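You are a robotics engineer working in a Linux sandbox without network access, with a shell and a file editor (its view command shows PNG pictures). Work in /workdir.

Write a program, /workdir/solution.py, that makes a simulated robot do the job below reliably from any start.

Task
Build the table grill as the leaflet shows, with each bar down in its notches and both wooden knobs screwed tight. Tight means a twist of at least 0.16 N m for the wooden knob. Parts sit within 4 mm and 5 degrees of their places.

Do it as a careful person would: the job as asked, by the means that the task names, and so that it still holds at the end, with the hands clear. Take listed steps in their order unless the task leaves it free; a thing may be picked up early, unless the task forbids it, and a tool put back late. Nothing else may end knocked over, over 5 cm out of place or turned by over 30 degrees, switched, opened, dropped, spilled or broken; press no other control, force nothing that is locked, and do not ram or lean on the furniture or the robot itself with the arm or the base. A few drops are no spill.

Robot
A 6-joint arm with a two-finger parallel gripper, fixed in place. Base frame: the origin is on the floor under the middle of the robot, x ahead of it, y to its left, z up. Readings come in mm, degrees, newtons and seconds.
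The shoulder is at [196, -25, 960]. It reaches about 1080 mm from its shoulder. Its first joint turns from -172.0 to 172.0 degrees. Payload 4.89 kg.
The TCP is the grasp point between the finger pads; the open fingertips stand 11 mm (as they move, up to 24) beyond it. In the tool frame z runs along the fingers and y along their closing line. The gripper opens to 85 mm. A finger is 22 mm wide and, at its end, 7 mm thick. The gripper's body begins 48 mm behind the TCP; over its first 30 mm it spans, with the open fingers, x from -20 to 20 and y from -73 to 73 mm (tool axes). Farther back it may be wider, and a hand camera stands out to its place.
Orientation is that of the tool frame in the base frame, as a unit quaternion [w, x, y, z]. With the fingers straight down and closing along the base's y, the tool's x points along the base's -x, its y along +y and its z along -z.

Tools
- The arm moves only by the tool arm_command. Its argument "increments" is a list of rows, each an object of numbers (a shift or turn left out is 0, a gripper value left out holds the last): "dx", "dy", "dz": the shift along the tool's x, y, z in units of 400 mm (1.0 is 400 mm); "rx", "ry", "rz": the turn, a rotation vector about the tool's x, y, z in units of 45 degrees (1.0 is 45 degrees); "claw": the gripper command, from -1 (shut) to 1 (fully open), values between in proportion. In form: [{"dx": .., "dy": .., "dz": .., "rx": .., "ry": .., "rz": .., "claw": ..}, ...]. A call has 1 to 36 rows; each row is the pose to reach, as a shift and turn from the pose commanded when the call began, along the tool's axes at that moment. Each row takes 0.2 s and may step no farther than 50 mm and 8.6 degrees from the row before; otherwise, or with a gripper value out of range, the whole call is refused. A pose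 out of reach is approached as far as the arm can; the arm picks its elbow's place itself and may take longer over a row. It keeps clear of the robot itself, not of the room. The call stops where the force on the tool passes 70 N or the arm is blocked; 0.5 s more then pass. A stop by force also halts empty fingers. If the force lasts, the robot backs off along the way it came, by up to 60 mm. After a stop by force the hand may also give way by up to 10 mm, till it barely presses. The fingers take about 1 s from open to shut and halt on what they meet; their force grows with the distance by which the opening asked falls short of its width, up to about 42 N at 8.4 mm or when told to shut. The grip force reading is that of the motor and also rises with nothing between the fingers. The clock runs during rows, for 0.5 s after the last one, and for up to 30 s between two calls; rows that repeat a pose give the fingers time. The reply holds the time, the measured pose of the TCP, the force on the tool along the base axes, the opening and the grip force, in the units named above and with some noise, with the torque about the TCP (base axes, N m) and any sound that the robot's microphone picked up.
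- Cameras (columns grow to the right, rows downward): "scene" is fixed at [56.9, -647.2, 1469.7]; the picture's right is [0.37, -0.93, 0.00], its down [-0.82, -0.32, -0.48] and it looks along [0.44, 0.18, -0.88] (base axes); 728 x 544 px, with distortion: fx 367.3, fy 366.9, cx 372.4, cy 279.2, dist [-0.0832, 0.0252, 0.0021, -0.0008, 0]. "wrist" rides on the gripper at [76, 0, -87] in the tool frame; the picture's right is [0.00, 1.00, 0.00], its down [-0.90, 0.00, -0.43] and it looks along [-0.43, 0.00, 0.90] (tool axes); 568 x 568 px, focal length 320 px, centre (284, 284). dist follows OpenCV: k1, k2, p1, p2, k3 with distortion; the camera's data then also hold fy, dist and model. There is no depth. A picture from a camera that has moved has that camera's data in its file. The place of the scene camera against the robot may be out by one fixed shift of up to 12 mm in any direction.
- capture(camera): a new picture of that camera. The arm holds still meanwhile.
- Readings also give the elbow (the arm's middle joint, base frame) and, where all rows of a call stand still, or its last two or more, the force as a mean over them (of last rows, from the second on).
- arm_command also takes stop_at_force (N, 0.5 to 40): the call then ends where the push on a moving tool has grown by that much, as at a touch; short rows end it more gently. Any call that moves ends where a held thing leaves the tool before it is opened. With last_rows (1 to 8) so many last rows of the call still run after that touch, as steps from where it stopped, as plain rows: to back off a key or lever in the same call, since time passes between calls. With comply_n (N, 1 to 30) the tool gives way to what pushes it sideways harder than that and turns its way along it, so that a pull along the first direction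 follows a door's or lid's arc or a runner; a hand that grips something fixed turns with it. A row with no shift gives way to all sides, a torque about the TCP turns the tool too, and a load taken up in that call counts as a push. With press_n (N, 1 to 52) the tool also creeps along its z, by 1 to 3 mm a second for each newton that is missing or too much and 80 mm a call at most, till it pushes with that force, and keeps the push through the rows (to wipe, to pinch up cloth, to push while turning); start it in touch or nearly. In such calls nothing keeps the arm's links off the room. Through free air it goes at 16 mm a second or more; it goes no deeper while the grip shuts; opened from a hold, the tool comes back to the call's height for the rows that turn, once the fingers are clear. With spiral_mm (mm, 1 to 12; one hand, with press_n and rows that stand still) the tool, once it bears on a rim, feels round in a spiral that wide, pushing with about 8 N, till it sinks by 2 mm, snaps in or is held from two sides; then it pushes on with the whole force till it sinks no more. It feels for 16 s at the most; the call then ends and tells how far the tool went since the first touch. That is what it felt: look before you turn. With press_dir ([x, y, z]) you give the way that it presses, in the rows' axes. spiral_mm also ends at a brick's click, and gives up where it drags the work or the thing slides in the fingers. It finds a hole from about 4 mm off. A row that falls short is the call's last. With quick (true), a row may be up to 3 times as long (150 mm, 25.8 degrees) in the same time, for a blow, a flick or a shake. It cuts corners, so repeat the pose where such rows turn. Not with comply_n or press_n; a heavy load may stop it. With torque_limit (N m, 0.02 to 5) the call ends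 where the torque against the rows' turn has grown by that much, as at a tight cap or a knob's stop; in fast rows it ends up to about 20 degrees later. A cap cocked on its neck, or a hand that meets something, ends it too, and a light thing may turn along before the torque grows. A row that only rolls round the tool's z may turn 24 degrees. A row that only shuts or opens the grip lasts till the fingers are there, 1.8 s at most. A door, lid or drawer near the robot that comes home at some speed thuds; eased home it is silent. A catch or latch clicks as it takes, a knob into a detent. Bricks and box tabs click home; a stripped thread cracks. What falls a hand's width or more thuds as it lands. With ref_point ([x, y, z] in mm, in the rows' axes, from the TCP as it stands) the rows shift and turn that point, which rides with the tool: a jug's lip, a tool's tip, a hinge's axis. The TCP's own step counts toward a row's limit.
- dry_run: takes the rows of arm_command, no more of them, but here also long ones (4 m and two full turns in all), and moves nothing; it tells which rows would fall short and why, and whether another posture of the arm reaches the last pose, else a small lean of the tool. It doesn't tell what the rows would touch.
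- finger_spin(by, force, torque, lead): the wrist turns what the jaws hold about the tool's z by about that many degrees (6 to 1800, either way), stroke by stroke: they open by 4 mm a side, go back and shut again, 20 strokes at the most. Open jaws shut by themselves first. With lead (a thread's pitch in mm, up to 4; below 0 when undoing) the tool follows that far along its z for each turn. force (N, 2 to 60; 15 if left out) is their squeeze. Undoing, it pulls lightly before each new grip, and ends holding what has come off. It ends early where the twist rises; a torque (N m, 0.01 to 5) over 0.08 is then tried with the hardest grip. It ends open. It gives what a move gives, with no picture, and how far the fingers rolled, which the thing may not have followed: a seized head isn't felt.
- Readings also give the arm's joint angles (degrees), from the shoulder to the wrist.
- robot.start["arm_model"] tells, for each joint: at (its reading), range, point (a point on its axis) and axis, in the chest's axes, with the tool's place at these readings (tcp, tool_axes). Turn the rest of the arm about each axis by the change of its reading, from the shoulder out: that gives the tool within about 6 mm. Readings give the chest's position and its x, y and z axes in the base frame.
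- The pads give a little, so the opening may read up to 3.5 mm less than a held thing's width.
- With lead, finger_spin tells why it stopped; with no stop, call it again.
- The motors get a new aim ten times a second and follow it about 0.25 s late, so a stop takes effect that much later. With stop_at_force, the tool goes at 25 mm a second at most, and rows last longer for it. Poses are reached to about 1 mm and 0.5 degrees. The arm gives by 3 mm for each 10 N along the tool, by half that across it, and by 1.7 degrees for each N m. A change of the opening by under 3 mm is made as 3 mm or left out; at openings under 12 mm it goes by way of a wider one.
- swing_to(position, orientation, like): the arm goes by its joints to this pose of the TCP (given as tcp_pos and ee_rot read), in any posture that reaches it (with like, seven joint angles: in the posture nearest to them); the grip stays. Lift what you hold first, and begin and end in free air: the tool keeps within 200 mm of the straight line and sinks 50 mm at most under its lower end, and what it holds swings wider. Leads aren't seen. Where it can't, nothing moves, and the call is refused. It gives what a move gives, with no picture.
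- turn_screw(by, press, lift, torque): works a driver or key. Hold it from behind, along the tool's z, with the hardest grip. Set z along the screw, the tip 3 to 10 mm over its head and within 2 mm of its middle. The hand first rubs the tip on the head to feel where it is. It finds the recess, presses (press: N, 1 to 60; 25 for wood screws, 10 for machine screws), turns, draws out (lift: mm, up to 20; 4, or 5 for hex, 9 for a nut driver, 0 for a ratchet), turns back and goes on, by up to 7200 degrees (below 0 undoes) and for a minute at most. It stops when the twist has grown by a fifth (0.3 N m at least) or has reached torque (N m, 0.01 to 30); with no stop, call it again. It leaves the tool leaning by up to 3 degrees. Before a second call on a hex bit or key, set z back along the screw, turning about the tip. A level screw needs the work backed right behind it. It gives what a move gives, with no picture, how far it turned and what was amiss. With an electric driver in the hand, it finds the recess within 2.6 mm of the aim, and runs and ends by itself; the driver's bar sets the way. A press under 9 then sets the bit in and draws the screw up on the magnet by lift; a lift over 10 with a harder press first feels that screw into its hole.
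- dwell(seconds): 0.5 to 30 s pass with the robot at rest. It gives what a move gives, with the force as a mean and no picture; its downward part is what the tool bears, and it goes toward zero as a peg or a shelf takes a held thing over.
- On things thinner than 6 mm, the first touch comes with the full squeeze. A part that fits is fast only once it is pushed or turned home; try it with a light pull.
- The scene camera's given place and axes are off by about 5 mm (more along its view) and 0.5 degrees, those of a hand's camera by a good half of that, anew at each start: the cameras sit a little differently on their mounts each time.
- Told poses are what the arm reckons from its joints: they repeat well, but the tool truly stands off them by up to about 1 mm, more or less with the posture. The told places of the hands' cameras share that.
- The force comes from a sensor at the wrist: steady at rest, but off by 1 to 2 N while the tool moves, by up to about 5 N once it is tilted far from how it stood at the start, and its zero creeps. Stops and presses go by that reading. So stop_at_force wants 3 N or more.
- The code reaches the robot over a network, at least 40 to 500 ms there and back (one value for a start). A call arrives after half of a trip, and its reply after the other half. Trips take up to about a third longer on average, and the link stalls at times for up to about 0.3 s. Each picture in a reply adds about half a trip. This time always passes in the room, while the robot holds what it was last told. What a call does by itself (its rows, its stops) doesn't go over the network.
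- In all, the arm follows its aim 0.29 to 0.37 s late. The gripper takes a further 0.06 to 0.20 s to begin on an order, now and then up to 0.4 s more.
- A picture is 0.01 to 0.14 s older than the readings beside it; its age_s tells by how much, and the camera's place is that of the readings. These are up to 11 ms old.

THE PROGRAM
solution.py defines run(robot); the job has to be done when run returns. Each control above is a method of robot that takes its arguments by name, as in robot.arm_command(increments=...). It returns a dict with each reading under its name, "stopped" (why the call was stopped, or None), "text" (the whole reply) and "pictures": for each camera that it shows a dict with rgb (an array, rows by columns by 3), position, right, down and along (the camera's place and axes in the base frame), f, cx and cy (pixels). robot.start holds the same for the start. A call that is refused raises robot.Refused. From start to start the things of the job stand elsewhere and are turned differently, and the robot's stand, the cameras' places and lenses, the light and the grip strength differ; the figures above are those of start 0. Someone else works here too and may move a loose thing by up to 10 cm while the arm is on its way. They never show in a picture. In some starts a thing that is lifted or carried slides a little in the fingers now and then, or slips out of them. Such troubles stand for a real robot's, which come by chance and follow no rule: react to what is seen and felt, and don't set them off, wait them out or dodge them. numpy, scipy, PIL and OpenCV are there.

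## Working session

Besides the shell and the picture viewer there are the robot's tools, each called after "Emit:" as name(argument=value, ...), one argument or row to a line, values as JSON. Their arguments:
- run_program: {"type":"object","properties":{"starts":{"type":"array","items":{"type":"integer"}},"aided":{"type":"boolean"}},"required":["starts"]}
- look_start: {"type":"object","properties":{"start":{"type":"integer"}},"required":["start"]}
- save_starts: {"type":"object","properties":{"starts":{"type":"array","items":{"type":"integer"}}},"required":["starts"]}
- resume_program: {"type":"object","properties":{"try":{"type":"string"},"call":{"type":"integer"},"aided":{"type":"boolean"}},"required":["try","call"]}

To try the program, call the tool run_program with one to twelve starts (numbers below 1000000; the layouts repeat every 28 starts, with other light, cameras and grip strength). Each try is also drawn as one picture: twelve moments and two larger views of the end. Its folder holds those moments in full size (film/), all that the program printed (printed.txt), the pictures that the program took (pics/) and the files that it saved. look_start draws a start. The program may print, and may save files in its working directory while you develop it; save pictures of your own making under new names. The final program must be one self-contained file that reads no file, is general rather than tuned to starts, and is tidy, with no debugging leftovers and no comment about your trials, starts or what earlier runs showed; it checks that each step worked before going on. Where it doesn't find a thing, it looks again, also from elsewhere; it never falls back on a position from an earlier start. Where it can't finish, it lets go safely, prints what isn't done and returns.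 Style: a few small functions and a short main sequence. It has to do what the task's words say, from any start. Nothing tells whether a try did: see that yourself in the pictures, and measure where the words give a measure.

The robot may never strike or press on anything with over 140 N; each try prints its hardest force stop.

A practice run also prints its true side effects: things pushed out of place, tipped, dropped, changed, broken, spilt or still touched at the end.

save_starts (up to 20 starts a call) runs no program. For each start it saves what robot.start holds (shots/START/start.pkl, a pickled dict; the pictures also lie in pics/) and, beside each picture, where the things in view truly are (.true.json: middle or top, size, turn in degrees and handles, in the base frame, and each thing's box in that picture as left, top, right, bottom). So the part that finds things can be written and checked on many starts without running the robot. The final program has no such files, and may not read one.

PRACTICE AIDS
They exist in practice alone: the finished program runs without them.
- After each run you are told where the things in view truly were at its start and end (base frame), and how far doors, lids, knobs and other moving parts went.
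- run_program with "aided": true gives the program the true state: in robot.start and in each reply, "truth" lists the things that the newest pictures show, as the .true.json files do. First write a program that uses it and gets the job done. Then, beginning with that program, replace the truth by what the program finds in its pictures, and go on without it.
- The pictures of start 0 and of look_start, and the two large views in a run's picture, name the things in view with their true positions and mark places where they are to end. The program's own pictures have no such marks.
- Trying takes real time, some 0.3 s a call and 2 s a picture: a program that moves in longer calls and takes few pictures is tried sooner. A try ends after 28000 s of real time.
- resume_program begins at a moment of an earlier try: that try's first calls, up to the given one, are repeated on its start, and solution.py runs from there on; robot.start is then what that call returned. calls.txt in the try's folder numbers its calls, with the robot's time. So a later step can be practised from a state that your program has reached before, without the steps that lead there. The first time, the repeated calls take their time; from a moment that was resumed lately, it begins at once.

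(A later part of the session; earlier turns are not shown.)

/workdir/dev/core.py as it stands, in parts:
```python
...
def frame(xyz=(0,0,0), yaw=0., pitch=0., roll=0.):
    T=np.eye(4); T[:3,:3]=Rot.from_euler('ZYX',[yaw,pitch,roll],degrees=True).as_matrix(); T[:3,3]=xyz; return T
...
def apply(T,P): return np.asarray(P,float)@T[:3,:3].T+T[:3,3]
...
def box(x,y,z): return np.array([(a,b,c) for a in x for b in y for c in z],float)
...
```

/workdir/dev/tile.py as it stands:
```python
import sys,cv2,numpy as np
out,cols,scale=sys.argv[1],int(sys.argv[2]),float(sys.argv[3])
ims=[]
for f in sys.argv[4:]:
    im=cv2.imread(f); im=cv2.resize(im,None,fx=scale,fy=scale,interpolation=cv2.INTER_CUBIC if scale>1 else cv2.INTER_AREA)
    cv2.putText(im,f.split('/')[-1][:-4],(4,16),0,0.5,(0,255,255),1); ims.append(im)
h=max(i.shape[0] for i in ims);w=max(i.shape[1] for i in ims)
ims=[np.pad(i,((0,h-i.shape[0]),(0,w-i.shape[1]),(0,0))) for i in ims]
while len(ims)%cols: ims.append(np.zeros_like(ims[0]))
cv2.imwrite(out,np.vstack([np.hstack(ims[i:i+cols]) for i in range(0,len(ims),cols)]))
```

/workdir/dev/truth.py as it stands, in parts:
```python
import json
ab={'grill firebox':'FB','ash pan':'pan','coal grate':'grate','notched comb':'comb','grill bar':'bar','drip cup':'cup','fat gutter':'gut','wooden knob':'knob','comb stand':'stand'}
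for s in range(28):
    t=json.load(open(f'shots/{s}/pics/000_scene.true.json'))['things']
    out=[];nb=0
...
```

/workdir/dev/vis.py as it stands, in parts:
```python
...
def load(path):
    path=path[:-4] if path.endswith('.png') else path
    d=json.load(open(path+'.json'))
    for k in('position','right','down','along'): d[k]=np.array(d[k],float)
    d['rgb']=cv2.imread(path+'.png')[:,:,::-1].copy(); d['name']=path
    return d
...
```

View /workdir/dev/t.png

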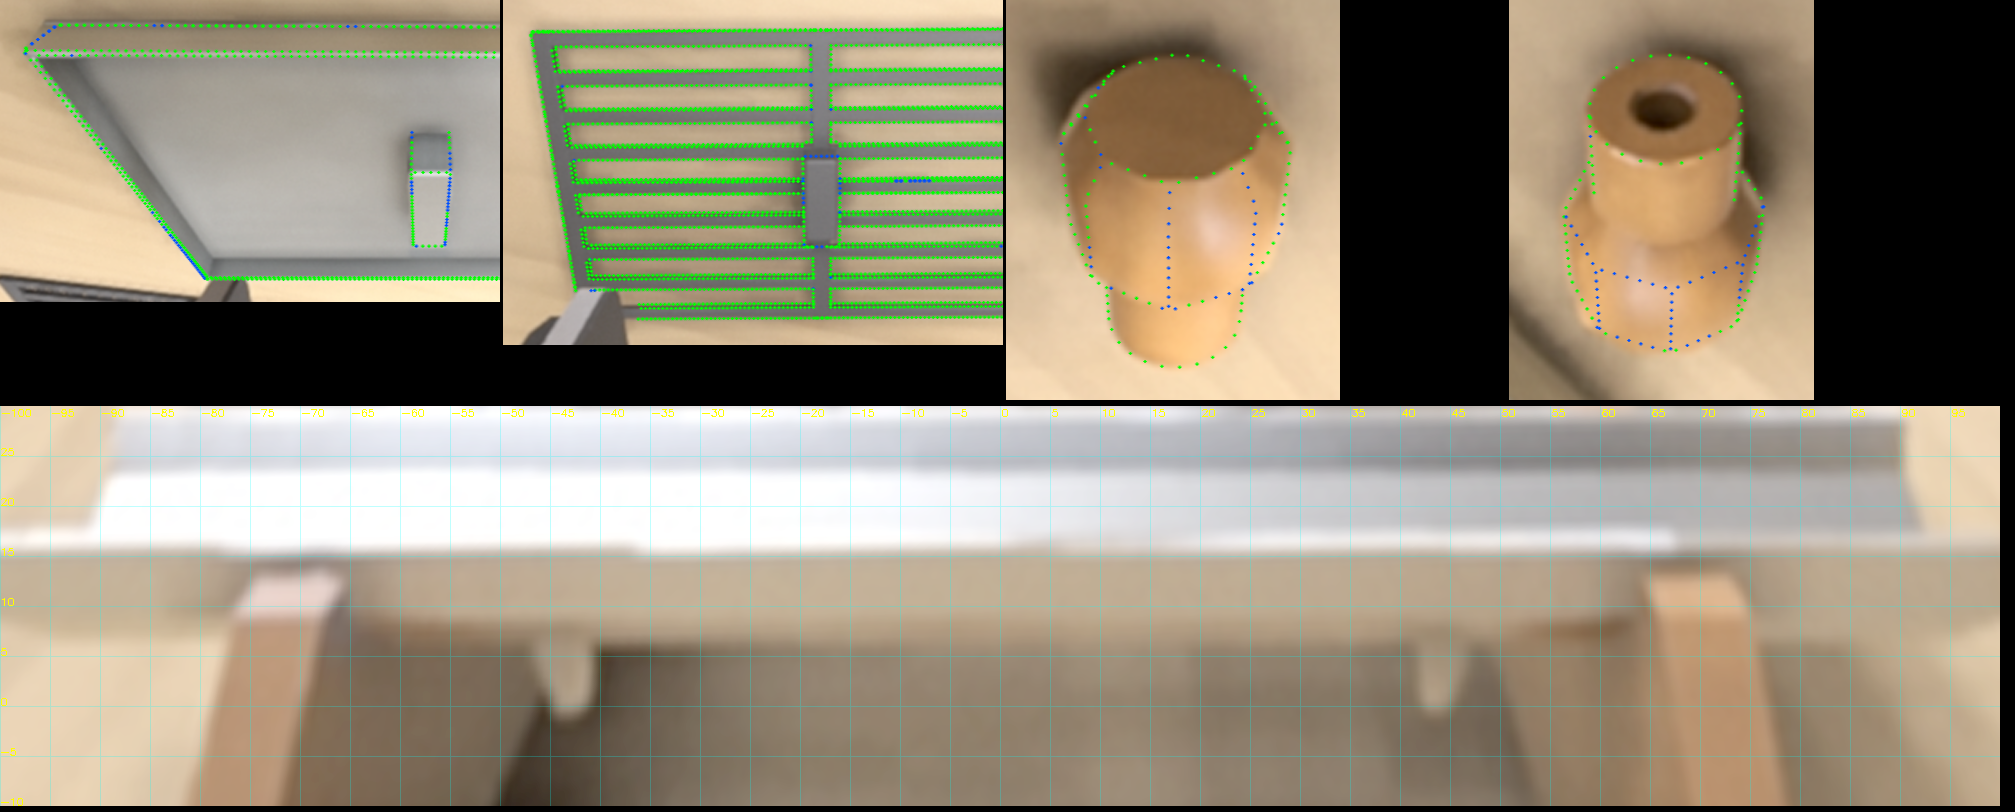

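```bash
cd /workdir; cat > dev/reach.py <<'E'
import json,numpy as np,cv2,sys
sys.path.insert(0,'dev')
from core import *
ims=[]
for s in range(28):
    t=json.load(open(f'shots/{s}/pics/000_scene.true.json'))['things']
    d=lambda p: np.hypot(p[0]-60,p[1])
    fb=[x for x in t if x['name']=='grill firebox'][0]
    T=frame(fb['centre'],fb['yaw'])@frame((0,24.5,0))
    g=lambda n:[x for x in t if x['name']==n]
    gr=g('coal grate')[0]; rad=np.degrees(np.arctan2(gr['centre'][1],gr['centre'][0]-60))
    print(s,'studs %d %d'%tuple(d(apply(T,(x,0,0))) for x in(-158,158)),'combs %d %d'%tuple(d(apply(T,(0,y,0))) for y in(-50,50)),'cupring %d'%d(apply(T,(0,-96,0))),
     '| grate %d rel %d'%(d(gr['centre']),(gr['yaw']-rad+180)%180-90),'pan %d'%d(g('ash pan')[0]['centre']),'bar %d'%max(d(x['centre']) for x in g('grill bar')),'knob',[int(d(x['centre'])) for x in g('wooden knob')],'cup',[int(d(x['centre'])) for x in g('drip cup')])
    im=np.full((330,210,3),255,np.uint8)
    px=lambda P:np.int32([[ (p[0]-400)/4,(720-p[1])/4] for p in P])
    for x in t:
        if x['name']=='grill firebox':
            for b in(((-118,118),(-70,70)),((-172,172),(-14,14)),((100,117),(-112,-70)),((-100,-117),(-112,-70)),((-23,23),(-119,-70))):
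                cv2.fillConvexPoly(im,cv2.convexHull(px(apply(T,box(*b,(0,))))),(0,0,200))
        else:
            sx,sy=x['size'][:2] if x['tilt']==0 else (45,32)
            cv2.polylines(im,[cv2.convexHull(px(apply(frame(x['centre'],x['yaw']),box((-sx/2,sx/2),(-sy/2,sy/2),(0,)))))],True,(0,0,0))
    cv2.circle(im,tuple(px([(60,0)])[0]),903//4,(0,160,0)); cv2.putText(im,str(s),(3,15),0,.5,(255,0,0)); im[:,-1]=0; ims.append(im)
cv2.imwrite('dev/t.png',np.vstack([np.hstack(ims[i:i+7]) for i in range(0,28,7)]))
E
python3 dev/reach.py
```

```text
0 studs 876 840 combs 794 893 cupring 749 | grate 1066 rel -29 pan 899 bar 875 knob [539, 701] cup [616]
1 studs 784 833 combs 843 744 cupring 888 | grate 1051 rel -79 pan 834 bar 896 knob [866, 762] cup [718]
2 studs 869 851 combs 796 895 cupring 750 | grate 1025 rel 51 pan 800 bar 932 knob [791, 873] cup [724]
3 studs 865 837 combs 786 886 cupring 741 | grate 982 rel -32 pan 800 bar 845 knob [742, 655] cup [835]
4 studs 652 818 combs 765 681 cupring 806 | grate 936 rel 69 pan 768 bar 780 knob [545, 579] cup [552]
5 studs 834 751 combs 730 826 cupring 686 | grate 1010 rel -19 pan 863 bar 878 knob [588, 657] cup [871]
6 studs 846 827 combs 772 872 cupring 726 | grate 999 rel 71 pan 824 bar 783 knob [615, 738] cup [589]
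7 studs 922 872 combs 834 933 cupring 789 | grate 990 rel -27 pan 812 bar 926 knob [749, 639] cup [719]
8 studs 908 786 combs 789 881 cupring 747 | grate 919 rel -34 pan 777 bar 843 knob [580, 674] cup [670]
9 studs 882 783 combs 771 866 cupring 728 | grate 983 rel -43 pan 777 bar 844 knob [703, 835] cup [601]
10 studs 741 697 combs 653 752 cupring 607 | grate 883 rel -14 pan 708 bar 760 knob [902, 573] cup [500]
11 studs 851 796 combs 759 858 cupring 714 | grate 984 rel -55 pan 819 bar 863 knob [873] cup [703]
12 studs 765 689 combs 662 759 cupring 618 | grate 966 rel 33 pan 807 bar 809 knob [631, 635] cup [811]
13 studs 810 728 combs 706 802 cupring 662 | grate 991 rel -31 pan 719 bar 844 knob [745, 632] cup [638]
14 studs 894 879 combs 823 922 cupring 777 | grate 1055 rel 45 pan 840 bar 860 knob [669, 711] cup [641]
15 studs 751 732 combs 674 774 cupring 629 | grate 909 rel -38 pan 714 bar 836 knob [917, 558] cup []
16 studs 939 908 combs 860 960 cupring 814 | grate 1023 rel 86 pan 820 bar 885 knob [651, 696] cup [627]
17 studs 906 831 combs 806 903 cupring 762 | grate 1041 rel -8 pan 800 bar 936 knob [732, 774] cup [745]
18 studs 990 879 combs 876 970 cupring 834 | grate 1035 rel 2 pan 831 bar 897 knob [721, 742] cup [707]
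19 studs 783 754 combs 702 802 cupring 657 | grate 924 rel 88 pan 792 bar 834 knob [541, 893] cup [701]
20 studs 729 720 combs 657 757 cupring 611 | grate 840 rel 1 pan 638 bar 838 knob [813, 522] cup [585]
21 studs 802 694 combs 687 780 cupring 644 | grate 1002 rel -2 pan 839 bar 775 knob [548, 603] cup [800]
22 studs 933 798 combs 809 899 cupring 768 | grate 1059 rel 38 pan 865 bar 783 knob [587, 869] cup [599]
23 studs 902 866 combs 820 920 cupring 775 | grate 1011 rel 37 pan 818 bar 870 knob [615, 658] cup [690]
24 studs 920 851 combs 823 921 cupring 779 | grate 1059 rel -48 pan 873 bar 917 knob [743, 753] cup [706]
25 studs 808 736 combs 708 805 cupring 664 | grate 935 rel -39 pan 774 bar 814 knob [669, 493] cup [552]
26 studs 830 888 combs 894 796 cupring 939 | grate 1014 rel 22 pan 741 bar 864 knob [709, 681] cup [651]
27 studs 863 727 combs 738 827 cupring 697 | grate 970 rel -33 pan 770 bar 811 knob [846, 643] cup [692]
```

View /workdir/dev/t.png

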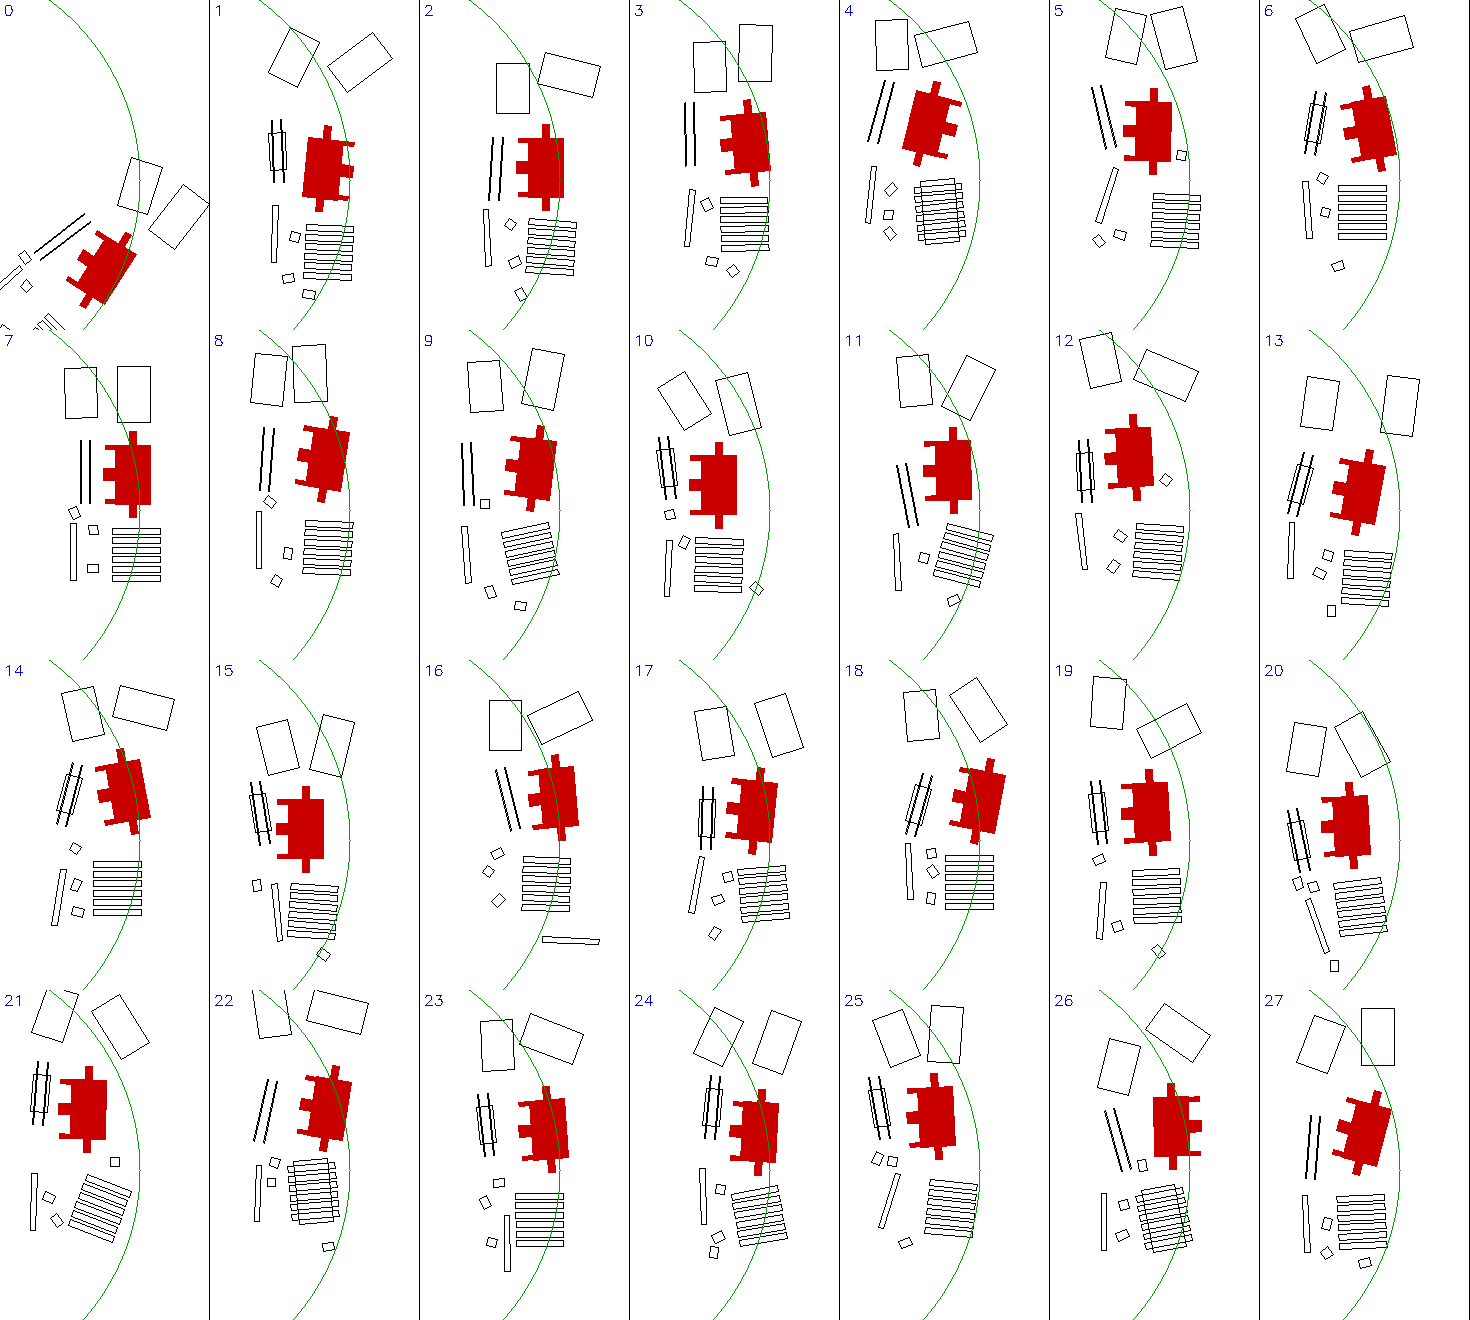

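```bash
cd /workdir; cat > dev/arm2.py <<'E'
import numpy as np, cv2, json
from scipy.spatial.transform import Rotation as Rot
np.set_printoptions(precision=2,suppress=True,linewidth=200)
def frame(xyz=(0,0,0), yaw=0., pitch=0., roll=0.):
    T=np.eye(4); T[:3,:3]=Rot.from_euler('ZYX',[yaw,pitch,roll],degrees=True).as_matrix(); T[:3,3]=xyz; return T
inv=np.linalg.inv
DOWN=np.diag([-1.,1,-1,1])
def tool(xyz,yaw=0,tilt=0): return frame(xyz,yaw,-tilt)@DOWN
def pose_of(rep):
    q=rep['ee_rot']; T=np.eye(4); T[:3,:3]=Rot.from_quat([q[1],q[2],q[3],q[0]]).as_matrix(); T[:3,3]=rep['tcp_pos']; return T
def rv(T): return np.degrees(Rot.from_matrix(T[:3,:3]).as_rotvec())
class Arm:
    def __init__(s,robot):
        s.r=robot; s.rep=robot.start; s.T=pose_of(s.rep) if 'ee_rot' in s.rep else None; s.cmd=s.T; s.claw=1.0
    def take(s,rep,tag='',sync=False):
        s.rep=rep; s.T=pose_of(rep); e=s.T@inv(s.cmd)
        print(f"{rep['time']:.1f} {tag} at {s.T[:3,3]} err {s.T[:3,3]-s.cmd[:3,3]} {rv(e)} F{rep['wrist_force']} M{rep['moment']} op {rep['opening']} g {rep['gripper_force']} {rep['stopped'] or ''}")
        std=('time','tcp_pos','ee_rot','wrist_force','moment','opening','gripper_force','joint','elbow','chest')
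        for l in rep['text'].split('\n'):
            if not l.startswith(std): print('     >',l[:400])
        if rep['stopped'] or sync: s.cmd=s.T
        return rep
    def go(s,T,mm=None,step=45,astep=8,hold=0,tag='',sync=False,**kw):
        if mm is not None: s.claw=mm/42.5-1
        while True:
            D=inv(s.cmd)@T; r=rv(D); n=max(1,int(np.ceil(max(np.linalg.norm(D[:3,3])/step,np.linalg.norm(r)/astep))))
            fr=[min(1,i/n) for i in range(1,n+hold+1)][:36]
            rows=[dict(zip(('dx','dy','dz','rx','ry','rz','claw'),map(float,[*D[:3,3]*f/400,*r*f/45,s.claw]))) for f in fr]
            E=np.eye(4); E[:3,3]=D[:3,3]*fr[-1]; E[:3,:3]=Rot.from_rotvec(r*fr[-1],degrees=True).as_matrix(); s.cmd=s.cmd@E
            s.take(s.r.arm_command(increments=rows,**kw),tag,sync)
            if fr[-1]==1 or s.rep['stopped']: return s.rep
    def rel(s,d,**kw): return s.go(frame(d)@s.cmd,**kw)
    def grip(s,mm,**kw): return s.go(s.cmd,mm,tag='grip %.0f'%mm,**kw)
    def snap(s,cam='wrist',names=()):
        rep=s.r.capture(camera=cam)
        for t in rep.get('truth',[]):
            if any(n in t['name'] for n in names): print('     truth',t['name'],t['centre'],t['yaw'],t['tilt'],t['foot_top_z'],{k:v for k,v in t.items() if k not in('name','centre','yaw','tilt','foot_top_z','size')})
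        return rep['pictures'][cam]
E
cat > dev/ex2.py <<'E'
def run(robot):
    a=Arm(robot)
    a.go(tool((600,-20,950)))
    for i in range(3): a.go(a.cmd,tag='hold')
    a.take(robot.dwell(seconds=1),'dwell')
    for i in range(4): a.rel((0.3,0,0),tag='small')
    a.rel((0,0,-50),step=10,hold=2,tag='slow'); a.go(a.cmd,tag='hold')
    a.go(tool((690,-330+0,900)))
    a.go(tool((640,-330,900)))
    for w in (85,60,40,20,0):
        a.go(tool((640,-400,785)),w)
        a.rel((0,0,-30),step=2,stop_at_force=4,tag='touch')
        a.go(a.cmd,tag='hold')
        a.rel((0,0,10),tag='up')
    a.go(tool((640,-400,900)),85)
    # knob
    K=frame((619,-128,766),63)   # x points to the neck
    G=K@tool((-8,0,12),0,35)
    a.go(frame((0,0,110))@G,50); a.snap()
    a.go(G,step=15); a.snap()
    a.grip(0); a.snap(names=['knob'])
    a.rel((0,0,100),step=20); a.snap(names=['knob'])
    held=inv(a.cmd)@K
    U=frame((640,-400,772.5),63+90,90)
    a.go(frame((0,0,100))@U@inv(held)); a.snap(names=['knob']); a.snap('scene',names=['knob'])
E
cat dev/arm2.py dev/ex2.py > solution.py
```

```text
(no output)
```

Emit:
run_program(
  starts=[10],
  aided=true,
)

```text
start 10: the program ran to its end; ended at 62 s after 45 calls; force stops 0; side effects: grill knob1 is still touched; picture: runs/008_start10/film.png
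truly, at the start (base frame, mm): grill firebox middle [731.0, 100.0, 793.0], turned -90.0 degrees; ash pan middle [618.0, 436.0, 759.0], turned 122.0 degrees; coal grate middle [834.0, 425.0, 760.0], turned -76.0 degrees; notched comb middle [530.0, 166.0, 781.0], turned -83.0 degrees; notched comb middle [568.0, 170.0, 781.0], turned -83.0 degrees; grill bar middle [758.0, -126.0, 791.0], turned -92.0 degrees; grill bar middle [757.0, -164.0, 791.0], turned -92.0 degrees; grill bar middle [756.0, -202.0, 791.0], turned -92.0 degrees; grill bar middle [755.0, -240.0, 791.0], turned -92.0 degrees; grill bar middle [753.0, -278.0, 791.0], turned -92.0 degrees; grill bar middle [752.0, -316.0, 791.0], turned -92.0 degrees; drip cup middle [560.0, -19.0, 765.0], turned -170.0 degrees; fat gutter middle [553.0, -234.0, 759.0], turned 87.0 degrees; wooden knob middle [907.0, -313.0, 766.0], turned 136.0 degrees; wooden knob middle [619.0, -129.0, 766.0], turned 63.0 degrees; comb stand middle [549.0, 168.0, 758.0], turned -83.0 degrees
truly, at the end (base frame, mm): grill firebox middle [731.0, 100.0, 793.0], turned -90.0 degrees; ash pan middle [618.0, 436.0, 759.0], turned 122.0 degrees; coal grate middle [834.0, 425.0, 760.0], turned -76.0 degrees; notched comb middle [530.0, 166.0, 781.0], turned -83.0 degrees; notched comb middle [568.0, 170.0, 781.0], turned -83.0 degrees; grill bar middle [758.0, -126.0, 791.0], turned -92.0 degrees; grill bar middle [757.0, -164.0, 791.0], turned -92.0 degrees; grill bar middle [756.0, -202.0, 791.0], turned -92.0 degrees; grill bar middle [755.0, -240.0, 791.0], turned -92.0 degrees; grill bar middle [753.0, -278.0, 791.0], turned -92.0 degrees; grill bar middle [752.0, -316.0, 791.0], turned -92.0 degrees; drip cup middle [560.0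, -19.0, 765.0], turned -170.0 degrees; fat gutter middle [553.0, -234.0, 759.0], turned 87.0 degrees; wooden knob middle [907.0, -313.0, 766.0], turned 136.0 degrees; wooden knob middle [567.0, -304.0, 869.0], turned 136.0 degrees; bar rack middle [755.0, -221.0, 775.0], turned -92.0 degrees
[ 640.5 -399.9  783.8] err [ 0.2  0.  -0.3] [0. 0. 0.] F[-0.2, 0.1, -0.2] M[-0.01, -0.02, -0.02] op 20.5 g 0.1 
44.0  at [ 639.5 -400.   784.9] err [-0.5  0.  -0.1] [0. 0. 0.] F[-0.1, 0.3, -0.3] M[-0.04, -0.02, -0.02] op 0.0 g 22.5 
46.2 touch at [ 639.6 -399.9  773.7] err [-0.4  0.1 18.7] [0. 0. 0.] F[0.0, 0.5, 1.0] M[-0.08, -0.03, 0.01] op 0.0 g 23.0 stopped in row 8: the force on the tool changed by as much as was asked; the commanded pose now lies on the row's line, as far along as the tool got
     > stopped in row 8: the force on the tool changed by as much as was asked; the commanded pose now lies on the row's line, as far along as the tool got
47.2 hold at [ 639.6 -399.9  773.8] err [0.  0.  0.1] [0. 0. 0.] F[-0.4, 0.7, 0.6] M[-0.1, -0.06, 0.01] op 0.0 g 22.5 
     > mean force: [-0.26, 0.53, 0.8]
48.2 up at [ 639.6 -400.   784.2] err [ 0.  -0.1  0.5] [ 0.   -0.11  0.  ] F[-0.7, 0.3, -0.9] M[-0.05, -0.1, 0.0] op 0.0 g 22.7 
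49.6  at [ 640.2 -399.8  900.4] err [0.2 0.2 0.4] [0.11 0.11 0.  ] F[-0.4, 0.5, -0.2] M[-0.06, -0.05, -0.01] op 79.6 g 0.1 
52.2  at [ 614.9 -134.9  887.8] err [-0.47  0.23 -0.2 ] [-0.11  0.11  0.1 ] F[-0.7, 0.2, -0.8] M[0.04, -0.09, -0.03] op 50.4 g 0.1 
54.8  at [ 616.1 -135.6  778.2] err [ 0.73 -0.47  0.2 ] [0.08 0.22 0.15] F[0.0, 0.3, 0.0] M[-0.04, 0.03, 0.01] op 50.4 g 0.0 
56.4 grip 0 at [ 616.1 -135.6  778.3] err [ 0.73 -0.47  0.3 ] [-0.01  0.16  0.12] F[-0.1, 0.2, 0.4] M[-0.05, 0.02, 0.01] op 31.7 g 30.8 
     > mean force: [0.03, 0.17, 0.29]
     truth wooden knob [907.0, -313.0, 766.0] 136.0 90 [750.0, 782.0] {}
     truth wooden knob [619.0, -129.0, 766.0] -27.0 90 [749.0, 783.0] {}
58.5  at [ 615.7 -135.6  878.2] err [ 0.33 -0.47  0.2 ] [-0.01  0.16  0.12] F[-0.2, -0.1, -0.7] M[0.06, 0.0, 0.0] op 31.7 g 30.4 
     truth wooden knob [907.0, -313.0, 766.0] 136.0 90 [750.0, 782.0] {}
     truth wooden knob [619.0, -129.0, 866.0] -27.0 90 [850.0, 883.0] {}
61.9  at [ 558.4 -298.8  880. ] err [18.19 50.35 -0.5 ] [ 22.05   7.02 -16.56] F[-0.5, 1.9, -1.2] M[-0.21, -0.1, -0.11] op 31.7 g 30.4 
     > out of reach, approached as far as the arm can: row 12 (row 12: joint 6 at its end (1 is at the shoulder); short by 8.0 mm and 4.0 degrees)
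     truth wooden knob [907.0, -313.0, 766.0] 136.0 90 [750.0, 782.0] {}
     truth wooden knob [567.0, -304.0, 869.0] 136.0 23 [840.0, 899.0] {}
     truth wooden knob [907.0, -313.0, 766.0] 136.0 90 [750.0, 782.0] {}
     truth wooden knob [567.0, -304.0, 869.0] 136.0 23 [840.0, 899.0] {}
```

```bash
cd /workdir; grep -v '^     ' runs/008_start10/printed.txt | head -31 | cut -c1-140; python3 dev/tile.py dev/t.png 3 0.9 $(ls runs/008_start10/pics/*.png | tail -6)
```

```text
1.8  at [599.7 -19.6 950.3] err [-0.3  0.4  0.3] [0.   0.11 0.  ] F[-0.3, 0.0, 0.0] M[0.0, -0.05, 0.01] op 85.1 g 0.1 
2.8 hold at [599.6 -19.7 950.5] err [-0.4  0.3  0.5] [0. 0. 0.] F[-0.6, 0.1, -0.3] M[-0.01, -0.09, 0.01] op 85.1 g 0.1 
3.8 hold at [599.6 -19.7 950.4] err [-0.4  0.3  0.4] [0. 0. 0.] F[-0.5, 0.2, -0.2] M[-0.03, -0.07, 0.01] op 85.1 g 0.1 
4.8 hold at [599.6 -19.7 950.4] err [-0.4  0.3  0.4] [0. 0. 0.] F[-0.6, 0.3, -0.1] M[-0.03, -0.08, 0.01] op 85.1 g 0.2 
6.4 dwell at [599.6 -19.7 950.4] err [-0.4  0.3  0.4] [0. 0. 0.] F[-0.5, 0.2, -0.2] M[-0.02, -0.07, 0.01] op 85.1 g 0.1 
7.4 small at [600.4 -19.5 950.3] err [0.1 0.5 0.3] [0. 0. 0.] F[-0.4, 0.2, -0.6] M[-0.04, -0.05, 0.0] op 85.1 g 0.1 
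8.4 small at [600.4 -19.6 950.3] err [-0.2  0.4  0.3] [0. 0. 0.] F[-0.4, 0.3, -0.9] M[-0.06, -0.05, 0.0] op 85.1 g 0.0 
9.4 small at [600.4 -19.6 950.3] err [-0.5  0.4  0.3] [0. 0. 0.] F[-0.4, 0.2, -0.6] M[-0.04, -0.05, 0.0] op 85.1 g 0.2 
10.4 small at [601.6 -19.5 950.3] err [0.4 0.5 0.3] [0. 0. 0.] F[-0.3, 0.4, -0.3] M[-0.07, -0.05, 0.01] op 85.1 g 0.1 
12.6 slow at [601.1 -19.7 900.4] err [-0.1  0.3  0.4] [0. 0. 0.] F[0.0, 0.9, 0.5] M[-0.12, 0.01, 0.01] op 85.1 g 0.0 
13.6 hold at [601.1 -19.7 900.6] err [-0.1  0.3  0.6] [0. 0. 0.] F[0.1, 0.7, 0.6] M[-0.09, 0.01, 0.01] op 85.1 g 0.0 
15.9  at [ 689.8 -330.1  899.7] err [-0.2 -0.1 -0.3] [0.23 0.   0.  ] F[-0.9, 0.5, -0.3] M[-0.09, -0.12, 0.0] op 85.1 g 0.1 
17.1  at [ 639.9 -329.6  900. ] err [-0.1  0.4  0. ] [ 0.   -0.11  0.  ] F[0.4, 0.5, -0.5] M[-0.05, 0.07, 0.01] op 85.1 g 0.0 
18.7  at [ 639.9 -400.4  785.2] err [-0.1 -0.4  0.2] [0.11 0.   0.  ] F[-0.1, 0.3, 0.2] M[-0.04, -0.01, 0.0] op 85.1 g 0.1 
22.2 touch at [ 639.8 -399.7  760.7] err [-0.2  0.3  5.7] [0. 0. 0.] F[0.0, 0.3, 1.6] M[-0.08, -0.05, 0.01] op 85.1 g 0.1 stopped in row 15:
23.2 hold at [ 639.7 -399.7  760.7] err [-0.1  0.   0. ] [0. 0. 0.] F[-0.3, 0.3, 1.0] M[-0.05, -0.04, 0.02] op 85.1 g 0.4 
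24.2 up at [ 639.9 -400.   770.9] err [ 0.1 -0.3  0.2] [0. 0. 0.] F[-0.4, 0.4, -0.5] M[-0.05, -0.05, -0.01] op 85.1 g 0.0 
25.9  at [ 639.8 -399.8  784.9] err [-0.2  0.2 -0.1] [0. 0. 0.] F[-0.9, 0.4, -0.2] M[-0.06, -0.13, -0.01] op 60.5 g 0.0 
28.6 touch at [ 639.8 -400.   768.7] err [-0.2  0.  13.7] [0. 0. 0.] F[-0.1, -0.5, 1.1] M[0.05, -0.03, 0.01] op 60.5 g 0.1 stopped in row 10
29.6 hold at [ 639.8 -399.9  768.7] err [0.  0.1 0. ] [0. 0. 0.] F[-0.3, -0.3, 0.8] M[0.04, -0.04, 0.01] op 60.5 g 0.0 
30.6 up at [ 639.7 -399.9  778.6] err [-0.1  0.1 -0.1] [0. 0. 0.] F[-1.0, 0.5, 0.0] M[-0.08, -0.14, -0.01] op 60.5 g 0.0 
32.3  at [ 639.8 -400.   784.9] err [-0.2  0.  -0.1] [0. 0. 0.] F[-0.5, 0.3, 0.1] M[-0.04, -0.08, -0.01] op 40.5 g 0.2 
34.7 touch at [ 640.3 -400.   772.4] err [ 0.3  0.  17.4] [0. 0. 0.] F[0.0, -0.1, 1.1] M[0.02, 0.0, 0.01] op 40.5 g 0.0 stopped in row 9: th
35.7 hold at [ 640.3 -400.   772.4] err [0. 0. 0.] [0. 0. 0.] F[0.2, -0.1, 0.7] M[0.01, 0.02, 0.0] op 40.5 g 0.0 
36.7 up at [ 640.5 -399.8  782. ] err [ 0.2  0.2 -0.4] [0. 0. 0.] F[-0.4, 0.5, 0.0] M[-0.05, -0.08, 0.0] op 40.5 g 0.0 
38.3  at [ 640.3 -399.9  785.1] err [0.3 0.1 0.1] [0. 0. 0.] F[-0.4, 0.4, 0.1] M[-0.05, -0.05, -0.01] op 20.5 g 0.0 
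40.6 touch at [ 640.3 -399.9  774.1] err [ 0.3  0.1 19.1] [0. 0. 0.] F[-0.5, 0.3, 0.6] M[-0.04, -0.1, 0.01] op 20.5 g 0.0 stopped in row 8: 
41.6 hold at [ 640.3 -399.9  774.1] err [0. 0. 0.] [0. 0. 0.] F[-0.6, 0.3, 0.2] M[-0.03, -0.09, 0.01] op 20.5 g 0.2 
42.6 up at [ 640.5 -399.9  783.8] err [ 0.2  0.  -0.3] [0. 0. 0.] F[-0.2, 0.1, -0.2] M[-0.01, -0.02, -0.02] op 20.5 g 0.1 
44.0  at [ 639.5 -400.   784.9] err [-0.5  0.  -0.1] [0. 0. 0.] F[-0.1, 0.3, -0.3] M[-0.04, -0.02, -0.02] op 0.0 g 22.5 
46.2 touch at [ 639.6 -399.9  773.7] err [-0.4  0.1 18.7] [0. 0. 0.] F[0.0, 0.5, 1.0] M[-0.08, -0.03, 0.01] op 0.0 g 23.0 stopped in row 8: 
```

View /workdir/dev/t.png

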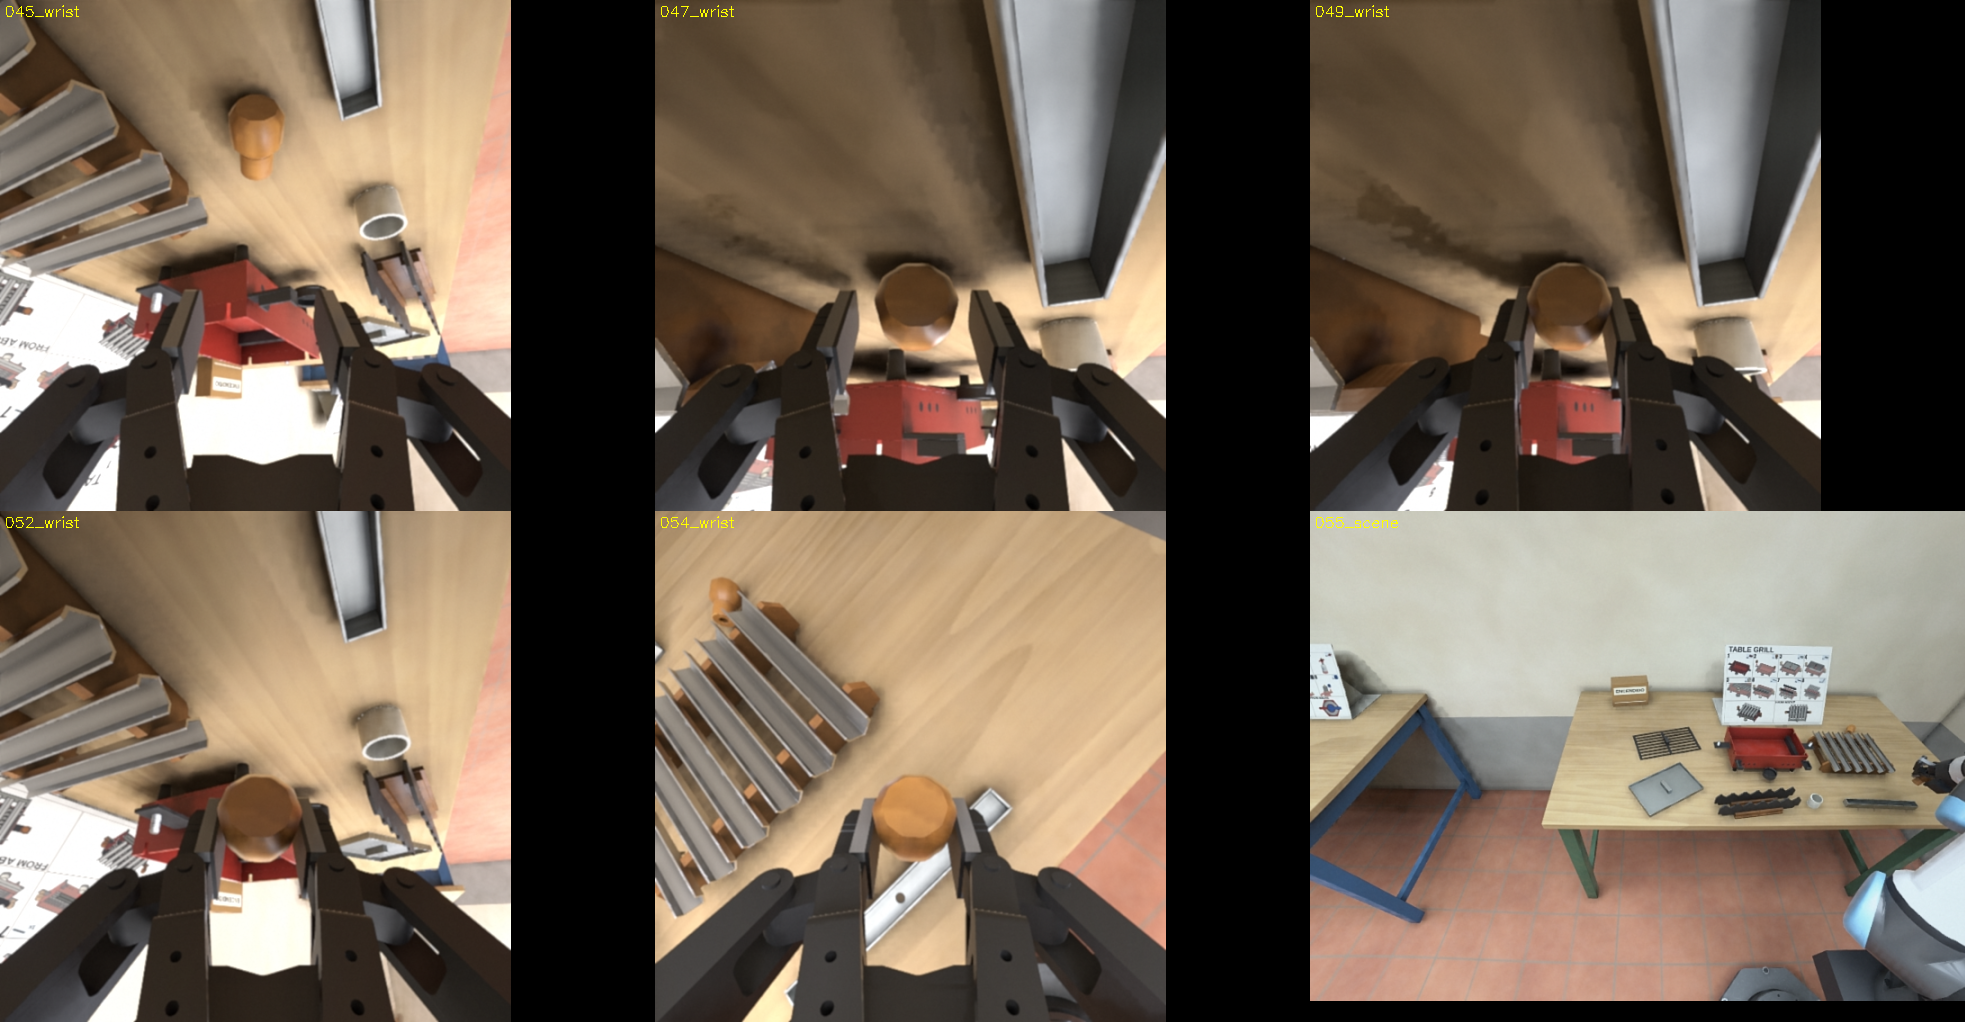

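```bash
cd /workdir; cat > dev/ex2.py <<'E'
def run(robot):
    a=Arm(robot)
    a.go(tool((600,-20,950)))
    K=frame((618.7,-127.8,766),63)   # x points to the neck
    G=K@tool((-13,0,9),0,30)
    a.go(frame((0,0,110))@G,50)
    a.go(G,step=15)
    a.grip(0)
    a.rel((0,0,130),step=20)
    held=inv(a.cmd)@K
    U=frame((640,-400,772.5),63,90)
    a.go(frame((0,0,100))@U@inv(held))
    a.go(frame((0,0,6))@U@inv(held),step=20)
    a.rel((0,0,-10),step=2,stop_at_force=4,tag='touch')
    a.grip(50); a.snap(names=['knob']); a.snap('scene')
    a.go(a.cmd@frame((0,0,-40))); a.rel((0,0,60))
    a.go(tool((640,-400,880)));a.snap(names=['knob'])
    a.go(tool((640,-400,794)),step=15)
    a.grip(0)
    a.rel((0,0,130),step=20);a.snap(names=['knob'])
    B=frame((754.55,101.05,750),-90.02)
    S=(B@frame((157.8,0,82)))[:3,3]
    a.go(tool(S+[0,0,44+30]));a.snap(names=['knob'])
    a.go(tool(S+[0,0,44+4]),step=10);a.snap(names=['knob'])
    a.rel((0,0,-20),step=2,stop_at_force=5,tag='touch');a.snap(names=['knob'])
    for i in range(2):
        a.take(robot.finger_spin(by=360,force=20,lead=1.25,torque=0.25),'spin',True);a.snap(names=['knob','firebox'])
E
cat dev/arm2.py dev/ex2.py > solution.py
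```

```text
(no output)
```

Emit:
run_program(
  starts=[10],
  aided=true,
)

```text
start 10: the program ran to its end; ended at 43 s after 29 calls; force stops 0; side effects: none; picture: runs/009_start10/film.png
truly, at the start (base frame, mm): grill firebox middle [731.0, 100.0, 793.0], turned -90.0 degrees; ash pan middle [618.0, 436.0, 759.0], turned 122.0 degrees; coal grate middle [834.0, 425.0, 760.0], turned -76.0 degrees; notched comb middle [530.0, 166.0, 781.0], turned -83.0 degrees; notched comb middle [568.0, 170.0, 781.0], turned -83.0 degrees; grill bar middle [758.0, -126.0, 791.0], turned -92.0 degrees; grill bar middle [757.0, -164.0, 791.0], turned -92.0 degrees; grill bar middle [756.0, -202.0, 791.0], turned -92.0 degrees; grill bar middle [755.0, -240.0, 791.0], turned -92.0 degrees; grill bar middle [753.0, -278.0, 791.0], turned -92.0 degrees; grill bar middle [752.0, -316.0, 791.0], turned -92.0 degrees; drip cup middle [560.0, -19.0, 765.0], turned -170.0 degrees; fat gutter middle [553.0, -234.0, 759.0], turned 87.0 degrees; wooden knob middle [907.0, -313.0, 766.0], turned 136.0 degrees; wooden knob middle [619.0, -129.0, 766.0], turned 63.0 degrees; comb stand middle [549.0, 168.0, 758.0], turned -83.0 degrees
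truly, at the end (base frame, mm): grill firebox middle [731.0, 100.0, 793.0], turned -90.0 degrees; ash pan middle [618.0, 436.0, 759.0], turned 122.0 degrees; coal grate middle [834.0, 425.0, 760.0], turned -76.0 degrees; notched comb middle [530.0, 166.0, 781.0], turned -83.0 degrees; notched comb middle [568.0, 170.0, 781.0], turned -83.0 degrees; grill bar middle [758.0, -126.0, 791.0], turned -92.0 degrees; grill bar middle [757.0, -164.0, 791.0], turned -92.0 degrees; grill bar middle [756.0, -202.0, 791.0], turned -92.0 degrees; grill bar middle [755.0, -240.0, 791.0], turned -92.0 degrees; grill bar middle [754.0, -278.0, 791.0], turned -92.0 degrees; grill bar middle [754.0, -316.0, 791.0], turned -92.0 degrees; drip cup middle [560.0, -19.0, 765.0], turned -170.0 degrees; fat gutter middle [553.0, -234.0, 759.0], turned 87.0 degrees; wooden knob middle [907.0, -313.0, 766.0], turned 136.0 degrees; wooden knob middle [693.0, -309.0, 816.0], turned 131.0 degrees; bar rack middle [755.0, -221.0, 775.0], turned -92.0 degrees
95.3] err [ 0.8  -0.43 -1.87] [ 0.05 -0.13  0.47] F[0.8, 0.4, -1.0] M[-0.14, 0.1, -0.13] op 49.5 g 0.0 
24.5  at [ 641.4 -401.3  877.6] err [ 1.4 -1.3 -2.4] [0.11 0.11 0.23] F[-0.7, 0.5, 0.3] M[-0.06, -0.09, 0.0] op 49.5 g 0.1 
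     truth wooden knob [907.0, -313.0, 766.0] 136.0 90 [750.0, 782.0] {}
     truth wooden knob [693.0, -309.0, 816.0] 131.0 77 [791.0, 840.0] {}
26.7  at [ 641.7 -400.7  791.5] err [ 1.7 -0.7 -2.5] [0.   0.23 0.34] F[-0.8, 0.0, -0.1] M[0.0, -0.12, 0.01] op 49.5 g 0.0 
28.5 grip 0 at [ 641.8 -400.6  791.3] err [ 1.8 -0.6 -2.7] [0.   0.23 0.34] F[-0.8, 0.2, -0.3] M[-0.03, -0.12, 0.0] op 0.0 g 23.5 
     > mean force: [-0.67, 0.22, -0.06]
30.7  at [ 641.7 -400.9  922. ] err [ 1.7 -0.9 -2. ] [0.   0.11 0.34] F[-0.2, 0.4, 0.2] M[-0.06, -0.04, -0.01] op 0.0 g 23.1 
     truth wooden knob [693.0, -309.0, 816.0] 131.0 77 [791.0, 840.0] {}
33.5  at [753.8 -56.4 904.2] err [-0.69  0.35 -1.8 ] [-0.11  0.23  0.23] F[0.0, -0.1, 0.0] M[0.02, -0.02, 0.01] op 0.0 g 23.4 
     truth wooden knob [907.0, -313.0, 766.0] 136.0 90 [750.0, 782.0] {}
     truth wooden knob [693.0, -309.0, 816.0] 131.0 77 [791.0, 840.0] {}
35.1  at [753.9 -56.7 878.4] err [-0.59  0.05 -1.6 ] [0.   0.23 0.34] F[-0.4, 0.1, 0.4] M[-0.01, -0.06, 0.01] op 0.0 g 23.2 
     truth wooden knob [907.0, -313.0, 766.0] 136.0 90 [750.0, 782.0] {}
     truth wooden knob [693.0, -309.0, 816.0] 131.0 77 [791.0, 840.0] {}
38.0 touch at [754.2 -56.6 858.4] err [-0.29  0.15 -1.6 ] [0.   0.23 0.34] F[-0.5, 0.6, 0.4] M[-0.08, -0.06, 0.01] op 0.0 g 23.5 
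     truth wooden knob [693.0, -309.0, 816.0] 131.0 77 [791.0, 840.0] {}
40.5 spin at [754.2 -56.6 858.6] err [-0.29  0.15 -1.4 ] [0.   0.23 0.34] F[-0.3, 0.4, 0.3] M[-0.05, -0.03, 0.01] op 0.0 g 23.3 the jaws are shut, and hold nothing
     > mean force: [-0.45, 0.56, 0.43]
     > fingers rolled: 0.0
     > strokes: 0
     > stopped: the jaws are shut, and hold nothing
     truth grill firebox [731.0, 100.0, 793.0] -90.0 0 [750.0, 836.0] {}
     truth wooden knob [693.0, -309.0, 816.0] 131.0 77 [791.0, 840.0] {}
43.0 spin at [754.2 -56.6 858.5] err [ 0.   0.  -0.1] [-0.  0.  0.] F[-0.5, 0.5, 0.5] M[-0.06, -0.06, 0.01] op 0.0 g 23.7 the jaws are shut, and hold nothing
     > mean force: [-0.48, 0.5, 0.39]
     > fingers rolled: 0.0
     > strokes: 0
     > stopped: the jaws are shut, and hold nothing
     truth grill firebox [731.0, 100.0, 793.0] -90.0 0 [750.0, 836.0] {}
     truth wooden knob [693.0, -309.0, 816.0] 131.0 77 [791.0, 840.0] {}
```

```bash
cd /workdir; head -22 runs/009_start10/printed.txt | cut -c1-260; python3 dev/tile.py dev/t.png 2 0.8 $(ls runs/009_start10/pics/*.png | sed -n 3,4p)
```

```text
1.8  at [599.7 -19.6 950.3] err [-0.3  0.4  0.3] [0.   0.11 0.  ] F[-0.3, 0.0, 0.0] M[0.0, -0.05, 0.01] op 85.1 g 0.1 
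4.4  at [ 612.3 -138.8  884.9] err [-0.5   0.58 -0.1 ] [ 0.16 -0.06 -0.09] F[0.2, 0.6, 0.5] M[-0.11, 0.08, 0.01] op 50.4 g 0.1 
6.8  at [ 613.  -139.4  775.3] err [ 0.2  -0.02  0.3 ] [ 0.19 -0.04 -0.18] F[0.0, -0.2, 0.0] M[0.01, 0.04, 0.02] op 50.4 g 0.0 
8.4 grip 0 at [ 612.9 -139.5  775.8] err [ 0.1  -0.12  0.8 ] [ 0.19 -0.04 -0.18] F[0.1, -0.2, 1.8] M[0.04, 0.02, 0.02] op 31.7 g 30.9 
     > mean force: [-0.09, -0.09, 1.31]
10.6  at [ 612.4 -139.5  905. ] err [-0.4  -0.12  0.  ] [ 0.19 -0.04 -0.18] F[-0.2, 0.3, -0.5] M[-0.02, -0.01, -0.03] op 31.7 g 31.0 
13.8  at [ 702.8 -276.1  885.2] err [-0.3   0.05 -0.3 ] [-0.12  0.1   0.13] F[0.8, 0.0, -1.1] M[-0.09, 0.1, -0.11] op 31.7 g 30.2 
15.5  at [ 705.9 -276.6  817.7] err [ 2.8  -0.45 26.2 ] [-1.83 -0.34  0.16] F[-9.0, 1.3, 59.8] M[-0.45, 0.43, -0.24] op 22.0 g 30.6 
16.7 touch at [ 706.4 -276.6  818.3] err [ 3.3  -0.45 36.8 ] [-2.18 -0.21 -0.27] F[-3.5, 2.5, 6.6] M[-0.09, 0.14, -0.33] op 22.0 g 31.1 stopped in row 3: the force on the tool changed by as much as was asked; the commanded pose now lies on the row's line, as f
     > stopped in row 3: the force on the tool changed by as much as was asked; the commanded pose now lies on the row's line, as far along as the tool got
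19.0 grip 50 at [ 706.6 -276.4  818.8] err [0.2 0.2 0.5] [ 0.03 -0.05 -0.05] F[0.5, 0.1, -0.6] M[-0.03, 0.06, -0.11] op 49.5 g 0.1 
     > mean force: [0.53, 0.15, -0.36]
     truth wooden knob [907.0, -313.0, 766.0] 136.0 90 [750.0, 782.0] {}
     truth wooden knob [693.0, -309.0, 816.0] 131.0 77 [791.0, 840.0] {}
20.3  at [ 722.6 -245.7  834.9] err [ 0.4  -0.63 -2.27] [-0.07 -0.13  0.57] F[0.5, 0.0, -0.9] M[-0.07, 0.07, -0.1] op 49.5 g 0.0 
21.5  at [ 723.  -245.5  895.3] err [ 0.8  -0.43 -1.87] [ 0.05 -0.13  0.47] F[0.8, 0.4, -1.0] M[-0.14, 0.1, -0.13] op 49.5 g 0.0 
24.5  at [ 641.4 -401.3  877.6] err [ 1.4 -1.3 -2.4] [0.11 0.11 0.23] F[-0.7, 0.5, 0.3] M[-0.06, -0.09, 0.0] op 49.5 g 0.1 
     truth wooden knob [907.0, -313.0, 766.0] 136.0 90 [750.0, 782.0] {}
     truth wooden knob [693.0, -309.0, 816.0] 131.0 77 [791.0, 840.0] {}
26.7  at [ 641.7 -400.7  791.5] err [ 1.7 -0.7 -2.5] [0.   0.23 0.34] F[-0.8, 0.0, -0.1] M[0.0, -0.12, 0.01] op 49.5 g 0.0 
28.5 grip 0 at [ 641.8 -400.6  791.3] err [ 1.8 -0.6 -2.7] [0.   0.23 0.34] F[-0.8, 0.2, -0.3] M[-0.03, -0.12, 0.0] op 0.0 g 23.5 
     > mean force: [-0.67, 0.22, -0.06]
```

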